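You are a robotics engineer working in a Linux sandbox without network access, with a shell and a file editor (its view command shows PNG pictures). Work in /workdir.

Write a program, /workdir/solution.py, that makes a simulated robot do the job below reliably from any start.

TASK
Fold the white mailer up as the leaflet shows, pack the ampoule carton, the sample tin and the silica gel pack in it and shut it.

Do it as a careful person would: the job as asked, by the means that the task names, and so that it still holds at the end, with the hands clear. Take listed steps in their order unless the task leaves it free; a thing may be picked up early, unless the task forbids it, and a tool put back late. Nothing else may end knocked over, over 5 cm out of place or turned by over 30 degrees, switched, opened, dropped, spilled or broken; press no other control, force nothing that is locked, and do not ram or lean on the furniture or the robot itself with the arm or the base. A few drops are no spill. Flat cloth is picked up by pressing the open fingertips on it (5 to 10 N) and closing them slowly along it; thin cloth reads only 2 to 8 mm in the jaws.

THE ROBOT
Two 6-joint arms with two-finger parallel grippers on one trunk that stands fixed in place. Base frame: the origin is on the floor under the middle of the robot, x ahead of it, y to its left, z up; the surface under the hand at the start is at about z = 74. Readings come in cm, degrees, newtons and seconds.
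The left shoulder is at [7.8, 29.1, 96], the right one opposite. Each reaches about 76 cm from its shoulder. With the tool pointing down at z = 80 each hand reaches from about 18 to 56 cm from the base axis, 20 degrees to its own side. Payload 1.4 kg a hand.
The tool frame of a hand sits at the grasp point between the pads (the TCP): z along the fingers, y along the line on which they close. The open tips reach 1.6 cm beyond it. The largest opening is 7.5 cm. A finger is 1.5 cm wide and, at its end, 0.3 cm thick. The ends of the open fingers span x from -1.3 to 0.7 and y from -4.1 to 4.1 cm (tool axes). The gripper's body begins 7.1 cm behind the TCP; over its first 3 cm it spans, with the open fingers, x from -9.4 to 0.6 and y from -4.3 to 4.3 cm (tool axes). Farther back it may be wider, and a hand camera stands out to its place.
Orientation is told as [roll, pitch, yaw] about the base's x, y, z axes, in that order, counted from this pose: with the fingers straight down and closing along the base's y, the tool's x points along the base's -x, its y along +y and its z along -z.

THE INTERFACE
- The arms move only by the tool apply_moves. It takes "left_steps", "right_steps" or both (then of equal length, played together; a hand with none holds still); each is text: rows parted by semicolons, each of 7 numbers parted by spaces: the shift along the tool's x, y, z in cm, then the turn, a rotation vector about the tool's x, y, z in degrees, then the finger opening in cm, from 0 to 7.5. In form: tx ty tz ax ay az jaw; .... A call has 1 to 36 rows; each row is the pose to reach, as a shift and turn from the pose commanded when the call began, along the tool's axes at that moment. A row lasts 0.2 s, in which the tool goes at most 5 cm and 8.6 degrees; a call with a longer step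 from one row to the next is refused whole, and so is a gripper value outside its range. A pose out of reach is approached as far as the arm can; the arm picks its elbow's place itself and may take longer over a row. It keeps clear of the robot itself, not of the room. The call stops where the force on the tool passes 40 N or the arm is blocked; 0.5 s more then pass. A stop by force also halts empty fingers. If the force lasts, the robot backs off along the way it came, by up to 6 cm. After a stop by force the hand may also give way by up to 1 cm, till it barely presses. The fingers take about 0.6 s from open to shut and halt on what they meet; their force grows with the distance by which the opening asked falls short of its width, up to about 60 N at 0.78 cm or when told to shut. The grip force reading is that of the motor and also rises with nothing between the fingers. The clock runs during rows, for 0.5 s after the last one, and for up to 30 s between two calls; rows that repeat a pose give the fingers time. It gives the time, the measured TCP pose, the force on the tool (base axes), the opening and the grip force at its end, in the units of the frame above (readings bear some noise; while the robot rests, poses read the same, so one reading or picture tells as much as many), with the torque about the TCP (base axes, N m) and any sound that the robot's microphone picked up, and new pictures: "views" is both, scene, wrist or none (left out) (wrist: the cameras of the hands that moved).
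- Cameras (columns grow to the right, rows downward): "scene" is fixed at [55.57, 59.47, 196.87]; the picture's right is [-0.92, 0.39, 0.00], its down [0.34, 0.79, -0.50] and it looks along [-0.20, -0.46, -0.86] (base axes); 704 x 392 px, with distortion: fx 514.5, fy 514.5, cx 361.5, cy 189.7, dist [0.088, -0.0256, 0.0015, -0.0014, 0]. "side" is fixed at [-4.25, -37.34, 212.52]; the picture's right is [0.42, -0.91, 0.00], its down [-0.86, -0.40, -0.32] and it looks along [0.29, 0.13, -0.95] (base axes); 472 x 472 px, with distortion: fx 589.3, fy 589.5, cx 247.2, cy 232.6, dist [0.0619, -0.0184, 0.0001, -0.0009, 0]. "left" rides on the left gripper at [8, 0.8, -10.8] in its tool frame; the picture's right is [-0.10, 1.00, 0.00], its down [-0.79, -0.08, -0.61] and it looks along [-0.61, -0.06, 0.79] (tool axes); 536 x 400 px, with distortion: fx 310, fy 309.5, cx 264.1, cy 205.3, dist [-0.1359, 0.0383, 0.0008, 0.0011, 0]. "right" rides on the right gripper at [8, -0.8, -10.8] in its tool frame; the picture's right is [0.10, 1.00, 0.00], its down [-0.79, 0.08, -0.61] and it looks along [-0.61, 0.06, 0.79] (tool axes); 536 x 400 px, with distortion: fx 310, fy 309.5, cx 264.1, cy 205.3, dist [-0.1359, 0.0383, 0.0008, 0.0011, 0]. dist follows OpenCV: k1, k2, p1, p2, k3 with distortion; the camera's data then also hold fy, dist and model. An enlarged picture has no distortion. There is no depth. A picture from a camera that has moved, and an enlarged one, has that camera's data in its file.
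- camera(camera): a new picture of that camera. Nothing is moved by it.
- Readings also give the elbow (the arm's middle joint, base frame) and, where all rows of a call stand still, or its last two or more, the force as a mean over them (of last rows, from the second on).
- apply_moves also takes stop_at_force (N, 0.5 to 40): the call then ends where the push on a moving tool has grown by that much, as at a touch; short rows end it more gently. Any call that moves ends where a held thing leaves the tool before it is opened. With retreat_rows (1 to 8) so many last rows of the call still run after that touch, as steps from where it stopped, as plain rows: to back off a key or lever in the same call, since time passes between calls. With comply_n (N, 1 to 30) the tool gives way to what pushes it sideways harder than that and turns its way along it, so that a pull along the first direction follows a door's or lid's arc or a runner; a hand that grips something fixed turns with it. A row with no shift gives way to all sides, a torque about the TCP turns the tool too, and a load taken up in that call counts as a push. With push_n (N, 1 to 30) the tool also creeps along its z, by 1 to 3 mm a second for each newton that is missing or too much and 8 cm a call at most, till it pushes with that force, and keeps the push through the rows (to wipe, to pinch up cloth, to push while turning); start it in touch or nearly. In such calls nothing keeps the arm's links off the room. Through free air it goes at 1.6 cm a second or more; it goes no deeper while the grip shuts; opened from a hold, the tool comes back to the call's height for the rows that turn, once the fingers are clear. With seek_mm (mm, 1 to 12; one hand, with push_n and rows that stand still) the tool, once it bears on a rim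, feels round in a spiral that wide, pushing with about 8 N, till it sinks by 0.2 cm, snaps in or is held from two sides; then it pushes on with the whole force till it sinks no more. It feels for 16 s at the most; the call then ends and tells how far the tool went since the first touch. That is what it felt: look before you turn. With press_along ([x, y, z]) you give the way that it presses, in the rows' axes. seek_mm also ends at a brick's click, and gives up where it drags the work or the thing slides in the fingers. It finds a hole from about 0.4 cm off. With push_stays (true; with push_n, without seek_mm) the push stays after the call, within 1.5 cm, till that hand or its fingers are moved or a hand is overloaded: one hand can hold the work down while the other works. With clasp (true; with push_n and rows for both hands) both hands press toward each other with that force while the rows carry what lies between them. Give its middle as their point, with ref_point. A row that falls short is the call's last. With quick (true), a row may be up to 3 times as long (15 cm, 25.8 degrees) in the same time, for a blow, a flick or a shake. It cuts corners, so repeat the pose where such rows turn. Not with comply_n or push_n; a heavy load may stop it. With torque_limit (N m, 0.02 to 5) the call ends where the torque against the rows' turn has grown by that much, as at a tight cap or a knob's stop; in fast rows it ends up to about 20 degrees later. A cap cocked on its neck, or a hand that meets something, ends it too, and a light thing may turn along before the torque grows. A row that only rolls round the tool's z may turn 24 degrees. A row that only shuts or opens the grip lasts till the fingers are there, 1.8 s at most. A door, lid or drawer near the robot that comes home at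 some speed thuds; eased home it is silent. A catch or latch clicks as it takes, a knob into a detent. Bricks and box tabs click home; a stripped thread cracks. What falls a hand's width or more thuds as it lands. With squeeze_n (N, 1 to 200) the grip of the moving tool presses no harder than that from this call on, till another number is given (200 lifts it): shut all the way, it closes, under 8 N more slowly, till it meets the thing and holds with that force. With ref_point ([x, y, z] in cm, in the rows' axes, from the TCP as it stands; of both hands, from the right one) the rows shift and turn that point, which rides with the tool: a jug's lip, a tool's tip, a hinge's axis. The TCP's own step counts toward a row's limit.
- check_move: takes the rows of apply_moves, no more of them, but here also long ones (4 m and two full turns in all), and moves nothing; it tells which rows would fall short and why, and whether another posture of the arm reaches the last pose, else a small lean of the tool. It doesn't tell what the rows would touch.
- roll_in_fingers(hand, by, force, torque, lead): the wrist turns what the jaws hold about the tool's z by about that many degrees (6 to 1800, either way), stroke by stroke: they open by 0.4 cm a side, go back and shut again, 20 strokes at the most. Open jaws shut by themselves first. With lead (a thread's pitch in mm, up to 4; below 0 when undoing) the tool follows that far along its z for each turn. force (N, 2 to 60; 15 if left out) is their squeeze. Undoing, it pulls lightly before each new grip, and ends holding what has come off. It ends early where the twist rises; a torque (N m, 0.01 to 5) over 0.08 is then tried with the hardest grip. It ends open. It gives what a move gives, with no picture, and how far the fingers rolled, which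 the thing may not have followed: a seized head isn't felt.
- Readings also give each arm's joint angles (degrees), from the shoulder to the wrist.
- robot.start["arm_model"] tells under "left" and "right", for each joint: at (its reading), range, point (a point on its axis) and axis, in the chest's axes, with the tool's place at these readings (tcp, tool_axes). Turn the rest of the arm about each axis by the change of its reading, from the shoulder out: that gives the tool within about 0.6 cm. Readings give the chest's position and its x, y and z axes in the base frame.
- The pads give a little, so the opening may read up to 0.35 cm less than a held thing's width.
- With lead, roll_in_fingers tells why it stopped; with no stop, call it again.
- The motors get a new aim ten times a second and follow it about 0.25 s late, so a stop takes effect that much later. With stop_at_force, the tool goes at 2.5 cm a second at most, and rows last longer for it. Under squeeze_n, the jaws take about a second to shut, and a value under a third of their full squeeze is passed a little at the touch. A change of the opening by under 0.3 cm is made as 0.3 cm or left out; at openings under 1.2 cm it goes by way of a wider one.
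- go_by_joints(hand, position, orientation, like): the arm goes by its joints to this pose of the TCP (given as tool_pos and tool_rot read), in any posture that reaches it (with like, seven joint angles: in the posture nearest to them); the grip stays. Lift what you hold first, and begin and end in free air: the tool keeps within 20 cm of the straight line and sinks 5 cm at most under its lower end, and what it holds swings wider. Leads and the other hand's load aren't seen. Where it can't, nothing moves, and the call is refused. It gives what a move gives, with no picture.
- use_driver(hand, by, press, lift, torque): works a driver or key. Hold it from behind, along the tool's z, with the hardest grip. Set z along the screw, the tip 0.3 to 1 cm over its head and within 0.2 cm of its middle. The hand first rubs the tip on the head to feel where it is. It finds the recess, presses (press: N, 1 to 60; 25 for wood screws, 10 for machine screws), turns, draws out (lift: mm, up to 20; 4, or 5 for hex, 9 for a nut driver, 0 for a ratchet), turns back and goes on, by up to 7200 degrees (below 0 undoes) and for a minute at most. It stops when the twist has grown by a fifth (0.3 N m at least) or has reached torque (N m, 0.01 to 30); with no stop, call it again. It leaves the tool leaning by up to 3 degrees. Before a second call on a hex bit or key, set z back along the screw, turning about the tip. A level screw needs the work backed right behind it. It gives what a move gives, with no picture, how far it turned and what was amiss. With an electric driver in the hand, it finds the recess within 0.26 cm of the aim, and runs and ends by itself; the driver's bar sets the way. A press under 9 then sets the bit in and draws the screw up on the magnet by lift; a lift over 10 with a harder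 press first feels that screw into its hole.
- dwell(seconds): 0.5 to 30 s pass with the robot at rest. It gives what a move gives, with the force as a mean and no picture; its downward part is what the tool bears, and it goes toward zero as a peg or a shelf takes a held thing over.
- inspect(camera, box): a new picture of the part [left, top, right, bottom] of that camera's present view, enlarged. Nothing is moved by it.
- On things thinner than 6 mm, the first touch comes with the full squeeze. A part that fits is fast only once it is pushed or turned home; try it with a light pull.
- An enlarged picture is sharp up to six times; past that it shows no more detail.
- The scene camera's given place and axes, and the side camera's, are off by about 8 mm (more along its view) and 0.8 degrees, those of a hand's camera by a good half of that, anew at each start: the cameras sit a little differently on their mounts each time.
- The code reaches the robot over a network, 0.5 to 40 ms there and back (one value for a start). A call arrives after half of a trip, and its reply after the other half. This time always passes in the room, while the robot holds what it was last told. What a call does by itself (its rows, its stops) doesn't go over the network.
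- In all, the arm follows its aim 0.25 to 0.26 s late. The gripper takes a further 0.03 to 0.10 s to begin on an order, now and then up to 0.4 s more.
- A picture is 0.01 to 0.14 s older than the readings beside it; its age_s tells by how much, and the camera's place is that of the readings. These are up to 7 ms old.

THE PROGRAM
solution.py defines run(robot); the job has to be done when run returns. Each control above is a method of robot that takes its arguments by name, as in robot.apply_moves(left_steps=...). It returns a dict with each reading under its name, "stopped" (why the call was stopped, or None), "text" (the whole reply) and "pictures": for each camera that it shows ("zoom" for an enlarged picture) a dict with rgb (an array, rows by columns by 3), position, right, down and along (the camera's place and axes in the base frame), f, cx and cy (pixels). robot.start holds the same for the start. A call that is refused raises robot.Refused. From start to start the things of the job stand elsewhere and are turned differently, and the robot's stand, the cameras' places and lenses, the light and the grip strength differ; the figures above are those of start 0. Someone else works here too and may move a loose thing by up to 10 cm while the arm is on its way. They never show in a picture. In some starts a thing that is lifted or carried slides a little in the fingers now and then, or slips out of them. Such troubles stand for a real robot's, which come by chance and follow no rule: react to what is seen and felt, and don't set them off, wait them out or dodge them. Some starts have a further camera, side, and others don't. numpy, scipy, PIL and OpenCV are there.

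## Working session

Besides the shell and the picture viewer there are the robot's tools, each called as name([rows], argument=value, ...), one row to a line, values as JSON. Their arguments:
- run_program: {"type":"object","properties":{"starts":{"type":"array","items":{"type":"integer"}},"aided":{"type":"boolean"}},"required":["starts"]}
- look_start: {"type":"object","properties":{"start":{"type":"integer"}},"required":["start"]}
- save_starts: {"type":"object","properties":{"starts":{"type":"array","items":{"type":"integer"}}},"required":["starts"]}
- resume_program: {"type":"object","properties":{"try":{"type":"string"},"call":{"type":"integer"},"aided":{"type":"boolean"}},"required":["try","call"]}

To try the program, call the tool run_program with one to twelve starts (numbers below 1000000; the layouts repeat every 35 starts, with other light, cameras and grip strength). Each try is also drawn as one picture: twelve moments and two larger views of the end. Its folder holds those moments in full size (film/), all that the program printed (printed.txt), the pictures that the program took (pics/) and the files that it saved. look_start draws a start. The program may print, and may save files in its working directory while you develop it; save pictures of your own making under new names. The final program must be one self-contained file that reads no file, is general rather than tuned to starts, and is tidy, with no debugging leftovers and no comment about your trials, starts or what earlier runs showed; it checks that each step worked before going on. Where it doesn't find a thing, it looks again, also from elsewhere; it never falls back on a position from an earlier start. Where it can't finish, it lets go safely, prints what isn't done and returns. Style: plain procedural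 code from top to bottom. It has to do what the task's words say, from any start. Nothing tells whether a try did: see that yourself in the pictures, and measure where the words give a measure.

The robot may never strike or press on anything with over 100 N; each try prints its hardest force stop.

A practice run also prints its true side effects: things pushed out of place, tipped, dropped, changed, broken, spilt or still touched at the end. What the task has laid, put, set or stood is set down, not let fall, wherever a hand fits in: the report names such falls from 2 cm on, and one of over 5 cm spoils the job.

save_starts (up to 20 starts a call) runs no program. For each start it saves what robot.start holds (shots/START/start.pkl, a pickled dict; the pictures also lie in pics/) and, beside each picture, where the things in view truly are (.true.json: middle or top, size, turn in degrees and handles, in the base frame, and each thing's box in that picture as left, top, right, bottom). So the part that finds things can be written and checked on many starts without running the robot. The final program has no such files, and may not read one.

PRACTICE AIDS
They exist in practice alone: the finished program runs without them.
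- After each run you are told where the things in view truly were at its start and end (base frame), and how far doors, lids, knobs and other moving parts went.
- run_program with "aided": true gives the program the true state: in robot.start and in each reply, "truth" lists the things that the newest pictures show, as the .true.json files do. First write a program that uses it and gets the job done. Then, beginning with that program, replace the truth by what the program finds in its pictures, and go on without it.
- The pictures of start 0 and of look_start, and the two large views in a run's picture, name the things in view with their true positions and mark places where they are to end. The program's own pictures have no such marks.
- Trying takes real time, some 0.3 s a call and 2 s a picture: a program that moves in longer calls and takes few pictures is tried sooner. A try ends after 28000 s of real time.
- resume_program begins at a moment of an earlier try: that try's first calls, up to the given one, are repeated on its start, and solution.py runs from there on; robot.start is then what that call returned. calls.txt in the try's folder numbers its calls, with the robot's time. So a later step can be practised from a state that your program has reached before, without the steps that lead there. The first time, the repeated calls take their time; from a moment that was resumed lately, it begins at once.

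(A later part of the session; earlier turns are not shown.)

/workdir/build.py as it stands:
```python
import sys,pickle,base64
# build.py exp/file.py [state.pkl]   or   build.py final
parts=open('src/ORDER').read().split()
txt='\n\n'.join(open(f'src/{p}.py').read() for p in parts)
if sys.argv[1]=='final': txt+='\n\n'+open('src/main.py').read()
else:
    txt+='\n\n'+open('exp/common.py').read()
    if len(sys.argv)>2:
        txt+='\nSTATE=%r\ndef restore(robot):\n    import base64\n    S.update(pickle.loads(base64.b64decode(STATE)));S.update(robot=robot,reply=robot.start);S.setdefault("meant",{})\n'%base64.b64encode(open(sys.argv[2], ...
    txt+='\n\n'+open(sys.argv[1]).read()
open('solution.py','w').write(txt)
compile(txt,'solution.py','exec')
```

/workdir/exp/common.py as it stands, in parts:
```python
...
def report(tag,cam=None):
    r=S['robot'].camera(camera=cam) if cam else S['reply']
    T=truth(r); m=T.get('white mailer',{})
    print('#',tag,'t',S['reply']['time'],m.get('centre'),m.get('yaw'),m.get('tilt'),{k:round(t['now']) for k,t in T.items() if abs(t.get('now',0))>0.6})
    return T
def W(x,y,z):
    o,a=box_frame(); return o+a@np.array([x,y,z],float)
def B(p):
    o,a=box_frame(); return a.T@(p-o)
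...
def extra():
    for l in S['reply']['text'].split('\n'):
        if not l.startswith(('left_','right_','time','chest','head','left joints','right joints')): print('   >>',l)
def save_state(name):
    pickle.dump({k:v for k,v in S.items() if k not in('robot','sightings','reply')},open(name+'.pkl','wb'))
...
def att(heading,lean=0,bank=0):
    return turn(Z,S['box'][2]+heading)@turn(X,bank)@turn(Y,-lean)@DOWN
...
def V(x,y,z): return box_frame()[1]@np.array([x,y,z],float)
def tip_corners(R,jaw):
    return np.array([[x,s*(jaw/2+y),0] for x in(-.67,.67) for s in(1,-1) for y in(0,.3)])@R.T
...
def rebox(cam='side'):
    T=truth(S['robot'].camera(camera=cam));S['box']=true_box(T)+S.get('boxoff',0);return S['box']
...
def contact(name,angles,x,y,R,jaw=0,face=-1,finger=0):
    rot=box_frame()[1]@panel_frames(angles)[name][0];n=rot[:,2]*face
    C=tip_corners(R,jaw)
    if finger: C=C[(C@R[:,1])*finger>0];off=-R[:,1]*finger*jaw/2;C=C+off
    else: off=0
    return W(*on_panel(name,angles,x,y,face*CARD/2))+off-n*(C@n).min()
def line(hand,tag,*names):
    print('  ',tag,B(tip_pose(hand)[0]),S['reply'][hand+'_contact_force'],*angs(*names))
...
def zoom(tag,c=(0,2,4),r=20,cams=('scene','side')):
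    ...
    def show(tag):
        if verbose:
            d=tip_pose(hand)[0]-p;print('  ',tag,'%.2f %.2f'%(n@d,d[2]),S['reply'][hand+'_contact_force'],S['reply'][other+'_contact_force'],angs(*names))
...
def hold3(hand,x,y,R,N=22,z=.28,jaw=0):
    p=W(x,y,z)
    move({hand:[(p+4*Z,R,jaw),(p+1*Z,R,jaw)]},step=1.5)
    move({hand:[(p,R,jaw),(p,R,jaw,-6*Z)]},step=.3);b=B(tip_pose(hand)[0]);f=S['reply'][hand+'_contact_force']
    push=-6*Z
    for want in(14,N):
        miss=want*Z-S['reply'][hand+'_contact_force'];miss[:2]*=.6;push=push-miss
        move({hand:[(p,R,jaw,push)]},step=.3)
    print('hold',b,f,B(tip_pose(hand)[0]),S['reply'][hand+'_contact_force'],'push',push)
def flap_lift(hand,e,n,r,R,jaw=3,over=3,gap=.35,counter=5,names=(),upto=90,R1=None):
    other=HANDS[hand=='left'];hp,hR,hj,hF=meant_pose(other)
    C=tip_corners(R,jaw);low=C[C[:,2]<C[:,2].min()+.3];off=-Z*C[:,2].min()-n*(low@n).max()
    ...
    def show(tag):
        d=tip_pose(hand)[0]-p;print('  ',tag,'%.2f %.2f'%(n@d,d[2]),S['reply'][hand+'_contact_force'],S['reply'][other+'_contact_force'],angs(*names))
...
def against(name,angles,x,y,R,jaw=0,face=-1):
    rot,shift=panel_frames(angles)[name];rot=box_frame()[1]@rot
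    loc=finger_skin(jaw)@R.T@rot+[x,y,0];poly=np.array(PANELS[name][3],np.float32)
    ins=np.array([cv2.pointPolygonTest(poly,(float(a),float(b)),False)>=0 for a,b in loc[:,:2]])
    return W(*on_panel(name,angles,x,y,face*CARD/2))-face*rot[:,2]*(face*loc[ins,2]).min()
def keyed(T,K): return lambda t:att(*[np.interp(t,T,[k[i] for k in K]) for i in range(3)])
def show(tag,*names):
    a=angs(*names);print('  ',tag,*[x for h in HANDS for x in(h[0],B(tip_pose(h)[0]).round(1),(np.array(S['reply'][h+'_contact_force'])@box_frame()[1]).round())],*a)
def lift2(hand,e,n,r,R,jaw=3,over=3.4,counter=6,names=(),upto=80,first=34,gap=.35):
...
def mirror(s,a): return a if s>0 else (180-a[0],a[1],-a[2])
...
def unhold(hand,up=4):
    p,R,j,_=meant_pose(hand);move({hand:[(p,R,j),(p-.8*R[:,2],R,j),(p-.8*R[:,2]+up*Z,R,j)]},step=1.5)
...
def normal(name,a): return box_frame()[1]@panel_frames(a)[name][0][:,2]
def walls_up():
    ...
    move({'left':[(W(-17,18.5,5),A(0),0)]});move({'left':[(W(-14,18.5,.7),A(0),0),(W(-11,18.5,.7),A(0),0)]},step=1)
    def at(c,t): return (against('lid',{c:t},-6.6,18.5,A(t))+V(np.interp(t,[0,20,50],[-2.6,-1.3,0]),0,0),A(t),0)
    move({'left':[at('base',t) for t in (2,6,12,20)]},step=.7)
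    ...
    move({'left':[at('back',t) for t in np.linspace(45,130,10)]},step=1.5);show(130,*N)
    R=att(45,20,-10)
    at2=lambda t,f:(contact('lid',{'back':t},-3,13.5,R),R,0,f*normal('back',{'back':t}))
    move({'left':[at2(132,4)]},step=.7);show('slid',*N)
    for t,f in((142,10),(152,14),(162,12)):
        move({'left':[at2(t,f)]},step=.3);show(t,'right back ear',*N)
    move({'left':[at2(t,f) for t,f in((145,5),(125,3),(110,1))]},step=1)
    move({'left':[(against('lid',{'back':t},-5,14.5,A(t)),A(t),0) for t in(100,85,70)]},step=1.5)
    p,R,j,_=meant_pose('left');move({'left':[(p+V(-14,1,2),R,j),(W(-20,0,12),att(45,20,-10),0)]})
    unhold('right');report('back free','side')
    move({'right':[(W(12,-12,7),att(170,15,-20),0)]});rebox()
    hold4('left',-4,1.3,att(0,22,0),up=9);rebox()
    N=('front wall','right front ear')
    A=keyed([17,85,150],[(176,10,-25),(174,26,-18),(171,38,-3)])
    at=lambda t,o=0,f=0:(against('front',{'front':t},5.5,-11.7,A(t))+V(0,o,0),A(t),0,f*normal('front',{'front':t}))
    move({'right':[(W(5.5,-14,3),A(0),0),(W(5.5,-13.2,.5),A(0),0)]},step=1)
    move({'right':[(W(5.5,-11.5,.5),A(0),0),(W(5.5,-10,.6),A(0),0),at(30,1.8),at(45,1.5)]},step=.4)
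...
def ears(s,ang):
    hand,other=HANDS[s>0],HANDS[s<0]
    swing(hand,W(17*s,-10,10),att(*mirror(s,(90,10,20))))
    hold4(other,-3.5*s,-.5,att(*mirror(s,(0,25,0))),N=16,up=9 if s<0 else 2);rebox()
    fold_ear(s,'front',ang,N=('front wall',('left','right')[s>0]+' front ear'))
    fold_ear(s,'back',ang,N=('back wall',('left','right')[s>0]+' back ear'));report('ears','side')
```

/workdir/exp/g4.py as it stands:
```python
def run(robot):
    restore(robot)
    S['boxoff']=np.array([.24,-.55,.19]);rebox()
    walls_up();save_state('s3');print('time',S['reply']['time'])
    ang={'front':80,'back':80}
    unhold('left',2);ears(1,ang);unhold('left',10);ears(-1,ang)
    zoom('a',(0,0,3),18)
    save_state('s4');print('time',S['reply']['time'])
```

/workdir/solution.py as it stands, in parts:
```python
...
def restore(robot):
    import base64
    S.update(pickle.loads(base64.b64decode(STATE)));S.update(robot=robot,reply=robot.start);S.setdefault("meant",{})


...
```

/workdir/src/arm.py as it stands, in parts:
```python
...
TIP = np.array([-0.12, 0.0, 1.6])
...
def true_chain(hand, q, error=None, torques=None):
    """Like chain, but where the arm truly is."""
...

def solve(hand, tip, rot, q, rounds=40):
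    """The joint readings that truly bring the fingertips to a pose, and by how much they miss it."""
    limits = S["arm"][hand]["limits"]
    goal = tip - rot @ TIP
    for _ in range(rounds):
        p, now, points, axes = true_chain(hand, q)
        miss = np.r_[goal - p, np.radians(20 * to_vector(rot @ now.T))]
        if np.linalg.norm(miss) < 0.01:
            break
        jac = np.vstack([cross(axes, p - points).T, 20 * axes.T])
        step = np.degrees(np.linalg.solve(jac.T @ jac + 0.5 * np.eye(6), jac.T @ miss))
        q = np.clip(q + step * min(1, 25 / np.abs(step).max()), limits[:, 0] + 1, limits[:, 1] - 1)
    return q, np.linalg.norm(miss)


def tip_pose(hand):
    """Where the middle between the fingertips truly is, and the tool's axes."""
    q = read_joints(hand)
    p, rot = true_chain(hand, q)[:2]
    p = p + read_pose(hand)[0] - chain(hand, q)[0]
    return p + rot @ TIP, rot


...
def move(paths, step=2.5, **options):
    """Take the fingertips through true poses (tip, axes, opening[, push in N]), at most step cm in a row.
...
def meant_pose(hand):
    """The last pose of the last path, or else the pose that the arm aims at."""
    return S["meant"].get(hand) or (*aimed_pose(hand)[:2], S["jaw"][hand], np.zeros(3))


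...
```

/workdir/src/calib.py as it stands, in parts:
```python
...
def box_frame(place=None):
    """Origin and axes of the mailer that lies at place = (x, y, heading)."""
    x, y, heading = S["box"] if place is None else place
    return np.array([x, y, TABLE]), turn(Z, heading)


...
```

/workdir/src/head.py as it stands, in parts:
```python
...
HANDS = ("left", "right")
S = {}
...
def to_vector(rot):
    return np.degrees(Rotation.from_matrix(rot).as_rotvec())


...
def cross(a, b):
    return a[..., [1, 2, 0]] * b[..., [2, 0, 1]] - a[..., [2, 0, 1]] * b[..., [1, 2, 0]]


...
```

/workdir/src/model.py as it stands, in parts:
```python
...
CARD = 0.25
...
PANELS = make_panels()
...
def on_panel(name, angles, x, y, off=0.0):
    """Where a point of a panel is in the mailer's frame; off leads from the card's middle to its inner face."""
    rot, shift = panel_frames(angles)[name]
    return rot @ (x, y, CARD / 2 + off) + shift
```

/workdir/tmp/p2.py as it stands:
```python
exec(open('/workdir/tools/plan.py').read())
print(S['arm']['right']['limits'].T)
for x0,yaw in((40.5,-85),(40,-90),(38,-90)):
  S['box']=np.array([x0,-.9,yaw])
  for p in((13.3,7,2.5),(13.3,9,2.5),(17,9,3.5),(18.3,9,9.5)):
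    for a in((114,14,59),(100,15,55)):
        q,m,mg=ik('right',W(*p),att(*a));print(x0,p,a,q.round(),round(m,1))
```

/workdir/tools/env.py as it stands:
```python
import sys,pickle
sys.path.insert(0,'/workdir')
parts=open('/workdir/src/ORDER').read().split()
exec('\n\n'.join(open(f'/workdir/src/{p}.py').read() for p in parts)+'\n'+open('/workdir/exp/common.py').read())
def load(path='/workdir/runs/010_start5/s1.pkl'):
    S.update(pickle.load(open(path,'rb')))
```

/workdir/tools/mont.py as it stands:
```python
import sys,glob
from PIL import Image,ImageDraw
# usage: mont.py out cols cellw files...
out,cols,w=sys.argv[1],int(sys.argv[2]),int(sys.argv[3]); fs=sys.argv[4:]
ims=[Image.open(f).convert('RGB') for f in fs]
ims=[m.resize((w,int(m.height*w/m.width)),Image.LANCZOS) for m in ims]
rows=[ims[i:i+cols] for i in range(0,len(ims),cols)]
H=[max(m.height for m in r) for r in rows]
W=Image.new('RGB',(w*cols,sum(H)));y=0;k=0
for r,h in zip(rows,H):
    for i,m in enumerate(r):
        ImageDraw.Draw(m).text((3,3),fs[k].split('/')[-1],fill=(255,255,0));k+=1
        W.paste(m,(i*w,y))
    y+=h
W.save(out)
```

```bash
cd /workdir; python3 - <<'E'
s=open('src/arm.py').read()
a=s.index('def solve(');b=s.index('def tip_pose')
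s=s[:a]+'''def solve(hand, tip, rot, q, rounds=30):
    """The joint readings that truly bring the fingertips to a pose, and by how much they miss it.

    Near the end of the reach the attitude gives way before the place does."""
    low, high = (S["arm"][hand]["limits"] + (2, -2)).T
    low[2] = 12
    for weight in (20, 4):
        for _ in range(rounds):
            p, now, points, axes = true_chain(hand, q)
            p = p + now @ TIP
            miss = np.r_[tip - p, np.radians(weight * to_vector(rot @ now.T))]
            if np.linalg.norm(miss) < 0.01:
                return q, 0.0
            jac = np.vstack([cross(axes, p - points).T, weight * axes.T])
            for _ in range(2):
                step = np.degrees(np.linalg.solve(jac.T @ jac + (0.5 + miss @ miss) * np.eye(6), jac.T @ miss))
                jac[:, ((q <= low) & (step < 0)) | ((q >= high) & (step > 0))] = 0
            q = np.clip(q + step * min(1, 25 / max(np.abs(step).max(), 1e-9)), low, high)
    return q, np.linalg.norm(miss)


'''+s[b:]
open('src/arm.py','w').write(s)
s=open('exp/common.py').read()
s=s.replace("def at(c,t): return (against('lid',{c:t},-6.6,18.5,A(t))+V(np.interp(t,[0,20,50],[-2.6,-1.3,0]),0,0),A(t),0)",
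"def at(c,t): return (np.maximum(against('lid',{c:t},-6.6,18.5,A(t))+V(np.interp(t,[0,20,50],[-2.6,-1.3,0]),0,0),(0,-99,74.9)),A(t),0)")
s=s.replace("move({'left':[(p+V(-14,1,2),R,j),(W(-20,0,12)","move({'left':[(p+V(-13,0,2),att(90,5,-50),j),(W(-20,0,12)")
s=s.replace("        move({hand:[(p,R,jaw,push)]},step=.3)\ndef unhold","        move({hand:[(p,R,jaw,push)]},step=.3)\n    d=B(tip_pose(hand)[0])-B(p)\n    if np.hypot(*d[:2])>.8:print('hold slid',x,y,d,push,S['reply'][hand+'_contact_force'])\ndef unhold")
open('exp/common.py','w').write(s)
E
python3 tmp/p2.py | head -9; python3 build.py exp/g4.py runs/024_start5/s1.pkl
```

```text
[[-148.  -88.    2.  -88.    2. -118.]
 [ 173.  118.  175.   88.  178.  118.]]
40.5 (13.3, 7, 2.5) (114, 14, 59) [  3.  81.  38.  78.  31. -28.] 0.0
40.5 (13.3, 7, 2.5) (100, 15, 55) [ 2. 59. 80. 32. 34. -1.] 0.0
40.5 (13.3, 9, 2.5) (114, 14, 59) [  3.  91.  16.  86.  31. -25.] 0.1
40.5 (13.3, 9, 2.5) (100, 15, 55) [ 2. 63. 72. 37. 34. -1.] 0.0
40.5 (17, 9, 3.5) (114, 14, 59) [ -2.  86.  23.  86.  33. -30.] 0.3
40.5 (17, 9, 3.5) (100, 15, 55) [-2. 64. 66. 47. 34. -9.] 0.0
40.5 (18.3, 9, 9.5) (114, 14, 59) [ -3.  74.  33.  86.  33. -29.] 0.4
```

resume_program(try="runs/024_start5", call=56, aided=true)

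```text
start 5: the program ran to its end; ended at 299 s after 111 calls; force stops 1, the hardest at 40 N; side effects: sp box is still touched; picture: runs/044_start5/film.png
truly, at the start (base frame, cm): white mailer middle [35.9, -1.4, 74.1], turned -77.0 degrees; ampoule carton middle [27.2, 26.9, 74.8], turned 8.0 degrees; white mailer inside top [36.3, -1.3, 74.3], turned -77.0 degrees; sample tin middle [35.2, 38.1, 74.8], turned -43.0 degrees; silica gel pack middle [27.6, -31.3, 74.8], turned 17.0 degrees; white mailer left inner wall middle [31.5, 17.9, 74.1], turned to 0.0 degrees (shut 90.0, open 0.0); white mailer left wall top middle [32.3, 14.4, 74.1], turned to 0.0 degrees (shut 90.0, open 0.0); white mailer front wall middle [27.0, -3.4, 74.1], turned to 0.0 degrees (shut 90.0, open 0.0); white mailer left back ear middle [42.1, 12.0, 74.1], turned to 0.0 degrees (shut 90.0, open 0.0); white mailer right front ear middle [29.7, -14.7, 74.1], turned to -0.0 degrees (shut 90.0, open 0.0); white mailer left outer wall middle [33.1, 10.9, 74.1], turned to -0.0 degrees (shut 90.0, open 0.0); white mailer left front ear middle [24.5, 8.0, 74.1], turned to -0.0 degrees (shut 90.0, open 0.0); white mailer right outer wall middle [38.7, -13.6, 74.1], turned to -0.0 degrees (shut 90.0, open 0.0); white mailer left lid wing middle [51.3, 13.0, 74.1], turned to 0.0 degrees (shut 90.0, open 0.0); white mailer right wall top middle [39.5, -17.1, 74.1], turned to 0.0 degrees (shut 90.0, open 0.0); white mailer back wall middle [44.8, 0.7, 74.1], turned to -0.0 degrees (shut 90.0, open 0.0)
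truly, at the end (base frame, cm): white mailer middle [42.6, -4.0, 74.1], turned -89.0 degrees; ampoule carton middle [27.2, 26.9, 74.8], turned 8.0 degrees; white mailer inside top [43.0, -4.0, 74.3], turned -89.0 degrees; sample tin middle [35.2, 38.1, 74.8], turned -43.0 degrees; silica gel pack middle [27.6, -31.3, 74.8], turned 17.0 degrees; white mailer front wall middle [34.9, -4.1, 76.8], turned to 55.9 degrees (shut 90.0, open 0.0); white mailer right front ear middle [36.9, -14.4, 78.0], turned to 59.8 degrees (shut 90.0, open 0.0); white mailer right outer wall middle [42.7, -16.6, 74.2], turned to 0.0 degrees (shut 90.0, open 0.0); white mailer back wall middle [51.1, -3.9, 76.0], turned to 34.6 degrees (shut 90.0, open 0.0); white mailer left inner wall middle [42.4, 15.7, 74.2], turned to -0.0 degrees (shut 90.0, open 0.0); white mailer left wall top middle [42.4, 12.2, 74.2], turned to 0.0 degrees (shut 90.0, open 0.0); white mailer right back ear middle [51.2, -15.6, 75.8], turned to -3.1 degrees (shut 90.0, open 0.0); white mailer right wall top middle [42.7, -20.2, 74.2], turned to -0.0 degrees (shut 90.0, open 0.0); white mailer left lid wing middle [52.3, 6.2, 83.7], turned to 36.9 degrees (shut 90.0, open 0.0); white mailer left outer wall middle [42.4, 8.6, 74.2], turned to 0.3 degrees (shut 90.0, open 0.0); white mailer left front ear middle [36.4, 6.7, 77.8], turned to 46.0 degrees (shut 90.0, open 0.0)
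truly, parts that move: white mailer left inner wall turns from 90 (shut) to 0 (open) degrees: 0 at the start, 0 to 0 on the way, -0 at the end; white mailer left wall top turns from 90 (shut) to 0 (open) degrees: 0 at the start, 0 to 0.1 on the way, 0 at the end; white mailer front wall turns from 90 (shut) to 0 (open) degrees: 0 at the start, 0 to 119.4 on the way, 55.9 at the end; white mailer left back ear turns from 90 (shut) to 0 (open) degrees: 0 at the start, -30.8 to 0.1 on the way, -3.1 at the end; white mailer right front ear turns from 90 (shut) to 0 (open) degrees: -0 at the start, -0 to 138.3 on the way, 59.8 at the end; white mailer left outer wall turns from 90 (shut) to 0 (open) degrees: -0 at the start, -0 to 1.9 on the way, 0.3 at the end; white mailer left front ear turns from 90 (shut) to 0 (open) degrees: -0 at the start, -1.2 to 62 on the way, 46 at the end; white mailer right outer wall turns from 90 (shut) to 0 (open) degrees: -0 at the start, -0.6 to 0.8 on the way, 0 at the end
e, -0.0, 0.0] [38.5, 0.0, 74.2] -86.0 0
# free t 109.0 [38.5, 0.0, 74.2] -86.0 0 {'left lid wing': 38}
   130 l [-6.4 -1.4 10.3] [0. 4. 0.] r [13.6  2.2  0.1] [ 1. -1. 13.] [None, None, 4.6] [39.0, -0.6, 74.1] -91.0 0
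   slid l [-3.   0.8  6.2] [-2. -1.  2.] r [13.6  2.2  0.1] [-1. -0. 13.] [None, 135.0, 4.6] [39.0, -0.6, 74.1] -91.0 0
   142 l [-2.8  0.1  5. ] [-1.  4.  5.] r [13.5  2.2  0.1] [ 1. -0. 13.] [-8.8, None, 141.2, 9.6] [39.0, -0.6, 74.1] -91.0 0
   152 l [-2.8 -0.5  4.1] [-2.  4. 14.] r [13.5  2.2  0.1] [ 1.  0. 14.] [-19.8, 16.6, 146.3, 20.8] [39.0, -0.6, 74.1] -91.0 0
   162 l [-2.9 -0.9  3.2] [-4.  4. 21.] r [13.5  2.2  0.1] [ 1.  0. 12.] [-30.8, 16.6, 150.3, 34.3] [39.0, -0.6, 74.1] -91.0 0
# back free t 184.2 [39.0, -0.6, 74.2] -91.0 0 {'right back ear': -13, 'left lid wing': 29, 'right front ear': 1, 'left back ear': -13}
   135 l [-5.9 -0.3  0. ] [-0.  1. 21.] r [ 5.6 -3.1  4.4] [ 1. -7.  6.] [118.2, 1.2] [40.3, -2.1, 74.1] -96.0 0
   145 l [-5.9 -0.2  0.1] [ 0.  2. 19.] r [ 5.8 -2.8  3.6] [-1. -9. 10.] [118.9, 1.2] [40.6, -2.1, 74.1] -94.0 0
   154 l [-5.9 -0.   0.1] [-0.  3. 18.] r [ 6.5 -2.4  2.1] [-1. -8.  7.] [119.4, 1.2] [41.4, -2.1, 74.1] -90.0 0
   163 l [-5.9  0.   0.1] [-0.  2. 18.] r [ 6.7 -2.9  1.2] [-0. -7.  8.] [115.2, 1.2] [41.4, -2.1, 74.1] -90.0 0
# front free t 214.1 [41.8, -2.2, 74.1] -87.0 0 {'left front ear': -1, 'front wall': 67, 'left back ear': -1, 'left lid wing': 37, 'back wall': 18, 'right front ear': 1, 'lid': 94, 'tuck flap': 2}
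time 214.1
   front ear R l [-5.4 -2.   0.2] [-0.  0. 16.] r [ 5.9 -3.3  2.7] [ 2. -2.  1.] [63.6, 138.3] [42.4, -3.8, 74.1] -90.0 0
!! stopped in row 9 (right hand): the force on the tool passed its limit at 40 N (the readings are from after the stop); the commanded pose is now the measured one []
   back ear R l [-5.2 -1.9  0.5] [-0. -1.  4.] r [5.7 3.8 2.1] [ 1. -2.  0.] [18.6, -1.4] [42.5, -3.8, 74.1] -89.0 0
# ears t 254.5 [42.5, -3.8, 74.1] -89.0 0 {'left front ear': -1, 'front wall': 63, 'left lid wing': 37, 'left back ear': -1, 'back wall': 19, 'right lid wing': 1}
   front ear L l [-4.5 -2.5  3.9] [-1. -2.  0.] r [ 3.4 -0.9  0.4] [ 2.  0. 16.] [60.8, 62.0] [42.6, -4.0, 74.1] -89.0 0
   back ear L l [-4.2  4.5  4.2] [-2. -2.  1.] r [ 3.4 -0.9  0.4] [ 0. -1. 15.] [34.6, -3.1] [42.6, -4.0, 74.1] -89.0 0
# ears t 299.1 [42.6, -4.0, 74.1] -89.0 0 {'front wall': 56, 'right front ear': 60, 'back wall': 35, 'right back ear': -3, 'left lid wing': 37, 'left front ear': 46}
time 299.1
```

```bash
cd /workdir; sed -n 6,14p runs/044_start5/printed.txt
```

```text
# free t 109.0 [38.5, 0.0, 74.2] -86.0 0 {'left lid wing': 38}
   130 l [-6.4 -1.4 10.3] [0. 4. 0.] r [13.6  2.2  0.1] [ 1. -1. 13.] [None, None, 4.6] [39.0, -0.6, 74.1] -91.0 0
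   slid l [-3.   0.8  6.2] [-2. -1.  2.] r [13.6  2.2  0.1] [-1. -0. 13.] [None, 135.0, 4.6] [39.0, -0.6, 74.1] -91.0 0
   142 l [-2.8  0.1  5. ] [-1.  4.  5.] r [13.5  2.2  0.1] [ 1. -0. 13.] [-8.8, None, 141.2, 9.6] [39.0, -0.6, 74.1] -91.0 0
   152 l [-2.8 -0.5  4.1] [-2.  4. 14.] r [13.5  2.2  0.1] [ 1.  0. 14.] [-19.8, 16.6, 146.3, 20.8] [39.0, -0.6, 74.1] -91.0 0
   162 l [-2.9 -0.9  3.2] [-4.  4. 21.] r [13.5  2.2  0.1] [ 1.  0. 12.] [-30.8, 16.6, 150.3, 34.3] [39.0, -0.6, 74.1] -91.0 0
# back free t 184.2 [39.0, -0.6, 74.2] -91.0 0 {'right back ear': -13, 'left lid wing': 29, 'right front ear': 1, 'left back ear': -13}
   135 l [-5.9 -0.3  0. ] [-0.  1. 21.] r [ 5.6 -3.1  4.4] [ 1. -7.  6.] [118.2, 1.2] [40.3, -2.1, 74.1] -96.0 0
   145 l [-5.9 -0.2  0.1] [ 0.  2. 19.] r [ 5.8 -2.8  3.6] [-1. -9. 10.] [118.9, 1.2] [40.6, -2.1, 74.1] -94.0 0
```

```bash
cd /workdir; ls runs/044_start5/film; python3 tools/mont.py tmp/m.png 2 640 runs/044_start5/film/0[4-7]*.png
```

```text
00_81s.png
01_94s.png
02_107s.png
03_123s.png
04_138s.png
05_153s.png
06_188s.png
07_213s.png
08_238s.png
09_266s.png
10_299s.png
11_299s.png
```

View /workdir/tmp/m.png

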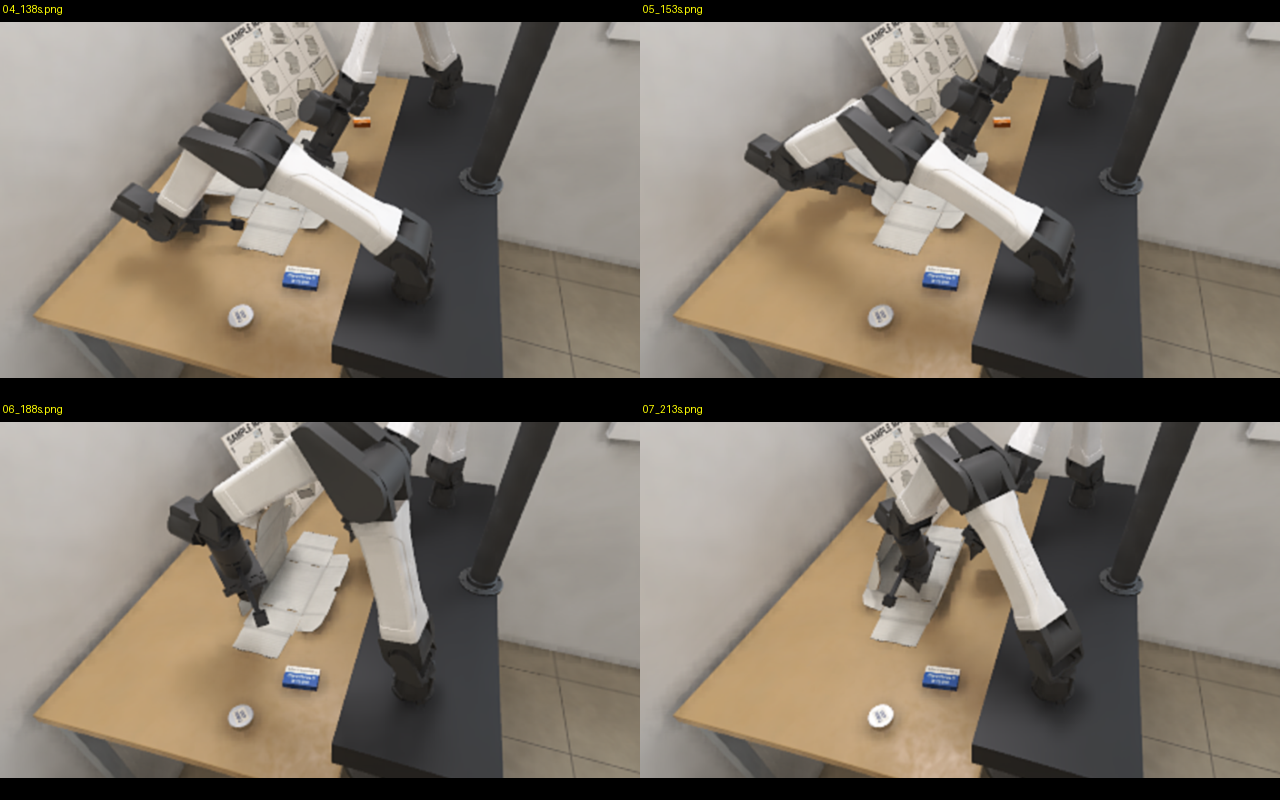

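```bash
cd /workdir
cat >> exp/common.py <<'E'
def start_side(s,N=()):
    hand=HANDS[s>0];other=HANDS[s<0];hp,hR,hj,hF=meant_pose(other);n=V(-s,0,0);R=att(*mirror(s,(90,10,14)));jaw=3;r=13.6;over=2.6
    C=tip_corners(R,jaw);low=C[C[:,2]<C[:,2].min()+.3];p=W(22.92*s,-.3,0)-Z*C[:,2].min()-n*(low@n).max()
    def at(a,o,dz=0):
        a=np.radians(a);return (p+(r-r*np.cos(a)+o)*n+(r*np.sin(a)+dz)*Z,R,jaw)
    held=lambda c:(hp,hR,hj,hF-c*n)
    move({hand:[at(0,-.4,7),at(0,-.4,.8)]})
    move({hand:[at(0,-.4,-.25)]},step=.3);p=p+(tip_pose(hand)[0]-p)[2]*Z
    move({hand:[at(0,-.4,-.05),at(0,over,.02*over)],other:[held(0),held(4)]},step=.4)
    move({hand:[at(0,over,.02*over+.9)]},step=.12)
    move({hand:[at(a,over,.1) for a in np.linspace(7,28,4)]},step=.4);show('first',*N)
    move({hand:[at(28,-4),at(0,-2.5,2)],other:[held(0)]},step=1.5);report('set','side')
def roll_side(s,N=(),stop=None):
    hand=HANDS[s>0];w,t,i=(k+'LR'[s>0] for k in('wall ','top ','inner '))
    A=keyed([0,90,180,230,270],[mirror(s,k) for k in[(90,15,35),(90,20,30),(90,20,15),(90,20,6),(90,20,0)]])
    def up(a): return (against(i,{w:a,t:6},21.7*s,0,A(a)),A(a),0,1.5*normal(i,{w:a}))
    move({hand:[(W(24.5*s,0,2),A(0),0),(W(24*s,0,.55),A(0),0),(W(21.5*s,0,.6),A(0),0)]},step=.7)
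    move({hand:[up(a) for a in(12,20,30,45,60)]},step=1);show(60,*N)
    move({hand:[up(a) for a in(70,80,88)]},step=1);show(88,*N)
    def over(f):
        a={w:90,t:min(f,90),i:max(f-90,0)};R=A(90+f);x=21.5*s
        jaw=max(0,(9.6-s*on_panel(i,a,x,0,-CARD/2)[0])/abs(R[:,1]@V(1,0,0)))
        return (contact(i,a,x,-.5,R,jaw,finger=s),R,jaw,normal(i,a)*np.interp(f,[0,20,90,120],[1.5,3.5,3,0]))
    a0=10
    for a1 in(45,75,100,125,150,172):
        move({hand:[over(f) for f in np.linspace(a0,a1,4)[1:]]},step=.6);a0=a1;show(a1,*N,);print('      w',S['reply'][hand+'_width'],S['reply'][hand+'_finger_force'])
        if a1 in(100,150):zoom('r%d'%a1,(8*s,0,5),9)
    p,R,j,_=over(180);move({hand:[(p,R,.6),(p,R,0),(p,R,0)]},squeeze_n=30);show('shut',*N);extra();print('      w',S['reply'][hand+'_width'])
    move({hand:[(p,R,3),(p+9*Z,R,3)]},step=1.5);report('rolled','side');zoom('done',(8*s,0,5),9)
E
cat > exp/g5.py <<'E'
def run(robot):
    restore(robot);rebox()
    A=keyed([17,85,150],[(176,10,-25),(174,26,-18),(171,38,-3)])
    at=lambda t,f=0:(against('front',{'front':t},5.5,-11.7,A(t)),A(t),0,f*normal('front',{'front':t}))
    move({'right':[at(t,f) for t,f in((70,0),(90,2),(110,4),(135,6))]},step=.6)
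    for t,f in((142,12),(150,18),(155,24)):move({'right':[at(t,f)]},step=.3)
    move({'right':[at(t,f) for t,f in((135,6),(110,3),(85,0),(55,0))]},step=1.2)
    p,R,j,_=meant_pose('right');move({'right':[(p+V(3,-1,6),R,0)]})
    ang={'front':80,'back':67}
    unhold('left',2);ears(1,ang);save_state('s4');print('time',S['reply']['time'])
    N=['right '+k for k in('outer wall','wall top','inner wall','front ear','back ear')]+['front wall','back wall']
    start_side(1,N);save_state('s5');print('time',S['reply']['time']);roll_side(1,N)
E
python3 - <<'E'
s=open('/workdir/exp/common.py').read()
s=s.replace("B(tip_pose(h)[0]).round(1),(np.array(S['reply'][h+'_contact_force'])@box_frame()[1]).round())],*a)","B(tip_pose(h)[0]).round(1),(np.array(S['reply'][h+'_contact_force'])@box_frame()[1]).round().astype(int))],*['-' if v is None else round(v) for v in a[0]],'|',*(a[1] or [])[:2],a[2],a[3] or '')")
open('/workdir/exp/common.py','w').write(s)
E
python3 build.py exp/g5.py runs/041_start5/s3.pkl
```

```text
(no output)
```

resume_program(try="runs/041_start5", call=130, aided=true)

```text
start 5: the program ran to its end; ended at 298 s after 50 calls; force stops 2, the hardest at 42 N; side effects: none; picture: runs/045_start5/film.png
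truly, at the start (base frame, cm): white mailer middle [35.9, -1.4, 74.1], turned -77.0 degrees; ampoule carton middle [27.2, 26.9, 74.8], turned 8.0 degrees; white mailer inside top [36.3, -1.3, 74.3], turned -77.0 degrees; sample tin middle [35.2, 38.1, 74.8], turned -43.0 degrees; silica gel pack middle [27.6, -31.3, 74.8], turned 17.0 degrees; white mailer left inner wall middle [31.5, 17.9, 74.1], turned to 0.0 degrees (shut 90.0, open 0.0); white mailer left wall top middle [32.3, 14.4, 74.1], turned to 0.0 degrees (shut 90.0, open 0.0); white mailer front wall middle [27.0, -3.4, 74.1], turned to 0.0 degrees (shut 90.0, open 0.0); white mailer left back ear middle [42.1, 12.0, 74.1], turned to 0.0 degrees (shut 90.0, open 0.0); white mailer right front ear middle [29.7, -14.7, 74.1], turned to -0.0 degrees (shut 90.0, open 0.0); white mailer left outer wall middle [33.1, 10.9, 74.1], turned to -0.0 degrees (shut 90.0, open 0.0); white mailer left front ear middle [24.5, 8.0, 74.1], turned to -0.0 degrees (shut 90.0, open 0.0); white mailer right outer wall middle [38.7, -13.6, 74.1], turned to -0.0 degrees (shut 90.0, open 0.0); white mailer left lid wing middle [51.3, 13.0, 74.1], turned to 0.0 degrees (shut 90.0, open 0.0); white mailer right wall top middle [39.5, -17.1, 74.1], turned to 0.0 degrees (shut 90.0, open 0.0); white mailer back wall middle [44.8, 0.7, 74.1], turned to -0.0 degrees (shut 90.0, open 0.0)
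truly, at the end (base frame, cm): white mailer middle [39.0, 0.0, 74.1], turned -80.0 degrees; ampoule carton middle [27.2, 26.9, 74.8], turned 8.0 degrees; white mailer inside top [39.4, 0.1, 74.3], turned -80.0 degrees; sample tin middle [35.2, 38.1, 74.8], turned -43.0 degrees; silica gel pack middle [27.6, -31.3, 74.8], turned 17.0 degrees; white mailer back wall middle [46.2, 1.3, 77.0], turned to 62.5 degrees (shut 90.0, open 0.0); white mailer front wall middle [32.7, -1.2, 77.3], turned to 81.4 degrees (shut 90.0, open 0.0); white mailer right front ear middle [36.9, -10.3, 77.6], turned to 72.6 degrees (shut 90.0, open 0.0); white mailer left outer wall middle [36.7, 12.4, 74.2], turned to 0.0 degrees (shut 90.0, open 0.0); white mailer left back ear middle [44.1, 12.8, 76.9], turned to -1.1 degrees (shut 90.0, open 0.0); white mailer right outer wall middle [41.3, -12.4, 74.2], turned to 0.5 degrees (shut 90.0, open 0.0); white mailer right lid wing middle [51.7, -8.5, 85.3], turned to 0.2 degrees (shut 90.0, open 0.0); white mailer right back ear middle [48.4, -10.1, 76.9], turned to -1.3 degrees (shut 90.0, open 0.0); white mailer left front ear middle [29.4, 9.7, 77.0], turned to -29.2 degrees (shut 90.0, open 0.0); white mailer right wall top middle [41.9, -15.9, 74.2], turned to 0.3 degrees (shut 90.0, open 0.0); white mailer left wall top middle [36.0, 15.9, 74.2], turned to 0.0 degrees (shut 90.0, open 0.0)
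truly, parts that move: white mailer left inner wall turns from 90 (shut) to 0 (open) degrees: 0 at the start, 0 to 0 on the way, -0 at the end; white mailer left wall top turns from 90 (shut) to 0 (open) degrees: 0 at the start, 0 to 0 on the way, 0 at the end; white mailer front wall turns from 90 (shut) to 0 (open) degrees: 0 at the start, 0 to 156.2 on the way, 81.4 at the end; white mailer left back ear turns from 90 (shut) to 0 (open) degrees: 0 at the start, -1.2 to 0 on the way, -1.1 at the end; white mailer right front ear turns from 90 (shut) to 0 (open) degrees: -0 at the start, -59.7 to 142.4 on the way, 72.6 at the end; white mailer left outer wall turns from 90 (shut) to 0 (open) degrees: -0 at the start, -0 to -0 on the way, 0 at the end; white mailer left front ear turns from 90 (shut) to 0 (open) degrees: -0 at the start, -59.7 to -0 on the way, -29.2 at the end; white mailer right outer wall turns from 90 (shut) to 0 (open) degrees: -0 at the start, -0 to 0.7 on the way, 0.5 at the end
   front ear R l [-3.8 -0.5  0.2] [ 0  1 18] r [ 5.9 -3.2  2.8] [0 0 0] 79 142 | 40.5 -0.9 -85.0 
!! stopped in row 8 (right hand): the force on the tool passed its limit at 40 N (the readings are from after the stop); the commanded pose is now the measured one []
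   back ear R l [-3.7 -0.3  0.5] [0 0 7] r [5.2 4.  1.9] [ 1 -1  0] 64 -1 | 40.6 -0.9 -85.0 
# ears t 260.5 [40.6, -0.9, 74.1] -85.0 0 {'front wall': 80, 'back wall': 64, 'left front ear': -29, 'left back ear': -1, 'right back ear': -1, 'right front ear': 56}
time 260.5
   first l [-2.8 -0.2  0.6] [ 0 -1  1] r [17.4 -0.7  5.5] [ 1  0 -1] 1 0 0 56 -1 80 63 | 40.7 1.0 -86.0 
# set t 274.6 [40.6, 1.0, 74.1] -86.0 0 {'front wall': 80, 'back wall': 63, 'left front ear': -29, 'left back ear': -1, 'right front ear': 56, 'lid': 7}
time 274.6
!! stopped in row 12 (right hand): the force on the tool passed its limit at 42 N (the readings are from after the stop); the commanded pose is now the measured one []
   60 l [-3.3 -0.2  0.5] [ 0 -1  1] r [15.1 -0.1 10.7] [ 0 -1  0] 0 0 0 56 -1 80 63 | 40.6 1.0 -86.0 
   88 l [-3.3 -0.2  0.5] [0 0 1] r [ 9.3 -0.1 12.2] [0 2 0] 0 0 - 56 -1 80 63 | 40.6 1.0 -86.0 
   45 l [-3.3 -0.2  0.5] [ 0 -1  0] r [ 7.4 -0.9  9.7] [ 1 -2  1] 0 0 - 56 -1 80 63 | 40.6 1.0 -86.0 
      w 4.56 0.0
   75 l [-3.3 -0.2  0.5] [0 0 0] r [ 6.9 -0.9  7. ] [ 0 -1  1] 0 0 0 56 -1 80 63 | 40.6 1.0 -86.0 
      w 5.86 0.0
   100 l [-3.3 -0.2  0.5] [ 0 -1  0] r [ 6.9 -0.8  4.9] [ 0 -1  0] 0 0 0 56 -1 80 63 | 40.6 1.0 -86.0 
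      w 6.17 0.0
   125 l [-3.3 -0.2  0.5] [0 0 1] r [ 7.  -0.4  3.5] [ 3 -1  2] 0 0 0 59 -1 81 63 | 40.6 1.1 -86.0 
      w 5.18 0.1
   150 l [-3.3 -0.2  0.5] [0 0 1] r [ 7.7 -0.4  2.1] [ 1 -2  0] 0 0 0 65 -1 82 63 | 40.5 1.1 -87.0 
      w 3.6 0.0
   172 l [-3.3 -0.2  0.5] [-1  0  0] r [ 8.6 -0.3  1.4] [ 0 -1  1] 0 0 0 72 -1 81 63 | 40.5 1.1 -87.0 
      w 1.8 0.0
   shut l [-3.2 -0.3  0.6] [0 0 0] r [ 9.1 -0.3  1.3] [0 1 0] 0 0 0 80 -1 81 62 | 39.0 0.0 -79.0 
   >> hardest press of base, trunk or arm so far: 33 N
   >> stops so far: 2, the hardest at 42 N
      w 0.22
# rolled t 297.9 [39.0, 0.0, 74.1] -80.0 0 {'back wall': 62, 'front wall': 81, 'right front ear': 73, 'left back ear': -1, 'right back ear': -1, 'left front ear': -29}
```

```bash
cd /workdir; head -9 runs/045_start5/printed.txt
```

```text
   front ear R l [-3.8 -0.5  0.2] [ 0  1 18] r [ 5.9 -3.2  2.8] [0 0 0] 79 142 | 40.5 -0.9 -85.0 
!! stopped in row 8 (right hand): the force on the tool passed its limit at 40 N (the readings are from after the stop); the commanded pose is now the measured one []
   back ear R l [-3.7 -0.3  0.5] [0 0 7] r [5.2 4.  1.9] [ 1 -1  0] 64 -1 | 40.6 -0.9 -85.0 
# ears t 260.5 [40.6, -0.9, 74.1] -85.0 0 {'front wall': 80, 'back wall': 64, 'left front ear': -29, 'left back ear': -1, 'right back ear': -1, 'right front ear': 56}
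time 260.5
   first l [-2.8 -0.2  0.6] [ 0 -1  1] r [17.4 -0.7  5.5] [ 1  0 -1] 1 0 0 56 -1 80 63 | 40.7 1.0 -86.0 
# set t 274.6 [40.6, 1.0, 74.1] -86.0 0 {'front wall': 80, 'back wall': 63, 'left front ear': -29, 'left back ear': -1, 'right front ear': 56, 'lid': 7}
time 274.6
!! stopped in row 12 (right hand): the force on the tool passed its limit at 42 N (the readings are from after the stop); the commanded pose is now the measured one []
```

```bash
cd /workdir; cat tmp/o.py; python3 tools/mont.py tmp/m.png 2 640 runs/045_start5/film/0[4-5]*.png; ls runs/045_start5/film | tr '\n' ' '; grep -n "" runs/045_start5/calls.txt | sed -n 146,156p
```

```text
exec(open('/workdir/tools/env.py').read());import json
k=2.2;xs=np.arange(90,5,-1/k);ys=np.arange(60,-60,-1/k)
G=np.stack([*np.meshgrid(xs,ys,indexing='ij'),np.full((len(xs),len(ys)),74.)],-1)
tiles=[]
for s in range(35):
    st=pickle.load(open(f'/workdir/shots/{s}/start.pkl','rb'));S['error']={}
    sh=shot_of('scene',st['pictures']['scene']);px,ins=project(sh,G)
    im=cv2.remap(np.ascontiguousarray(sh['rgb']),px[...,0].astype('f4'),px[...,1].astype('f4'),1)*ins[...,None]
    im=np.ascontiguousarray(im.astype('u1'))
    P=lambda x,y:(int((60-y)*k),int((90-x)*k))
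    for p in PANELS.values(): cv2.polylines(im,[np.array([P(37.5+y,-x) for x,y in p[3]])],True,(0,0,255),1)
    for t in json.load(open(f'/workdir/shots/{s}/pics/000_scene.true.json'))['things']:
        if 'mailer' not in t['name']: cv2.circle(im,P(*t['centre'][:2]),6,(0,255,0),1)
    cv2.putText(im,str(s),(3,14),0,.5,(255,255,0),1);tiles.append(im)
tiles.append(tiles[0]*0)
cv2.imwrite('/workdir/tmp/m.png',np.vstack([np.hstack(tiles[i:i+6]) for i in range(0,36,6)])[...,::-1])
00_208s.png 01_220s.png 02_220s.png 03_231s.png 04_245s.png 05_245s.png 06_259s.png 07_259s.png 08_272s.png 09_288s.png 10_288s.png 11_298s.png 146:146 234.4 s apply_moves
147:147 240.5 s apply_moves
148:148 243.3 s apply_moves
149:149 245.2 s apply_moves
150:150 247.3 s apply_moves
151:151 249.5 s apply_moves
152:152 256.1 s apply_moves
153:153 258.7 s apply_moves
154:154 260.5 s apply_moves
155:155 260.5 s camera
156:156 262.3 s apply_moves
```

View /workdir/tmp/m.png

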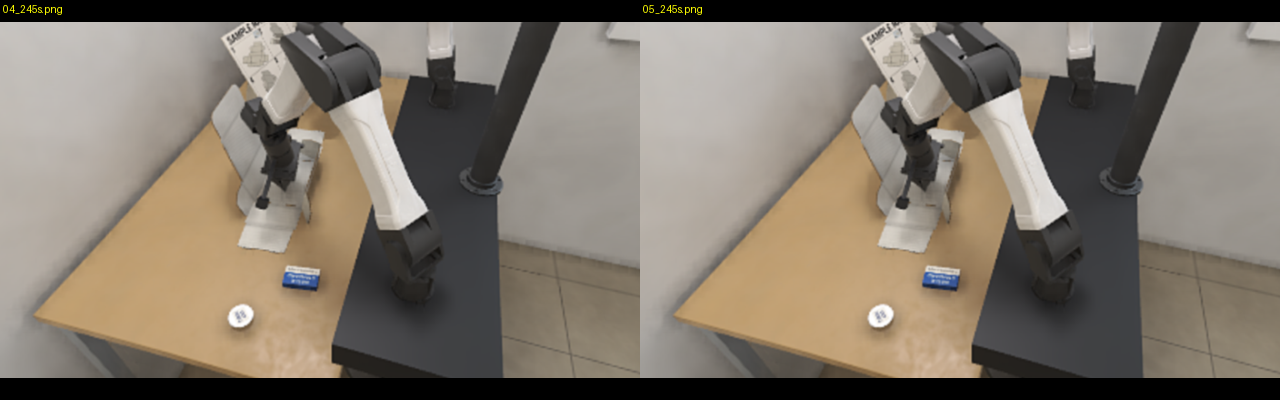

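```bash
cd /workdir; python3 - <<'E'
s=open('tmp/o.py').read()
s=s.replace("for p in PANELS.values(): cv2.polylines(im,[np.array([P(37.5+y,-x) for x,y in p[3]])],True,(0,0,255),1)","cv2.line(im,P(50,60),P(50,-60),(0,0,255),1);cv2.line(im,P(90,-20),P(5,-20),(0,0,255),1);cv2.line(im,P(90,20),P(5,20),(0,0,255),1)")
open('tmp/o2.py','w').write(s)
E
python3 tmp/o2.py
```

```text
(no output)
```

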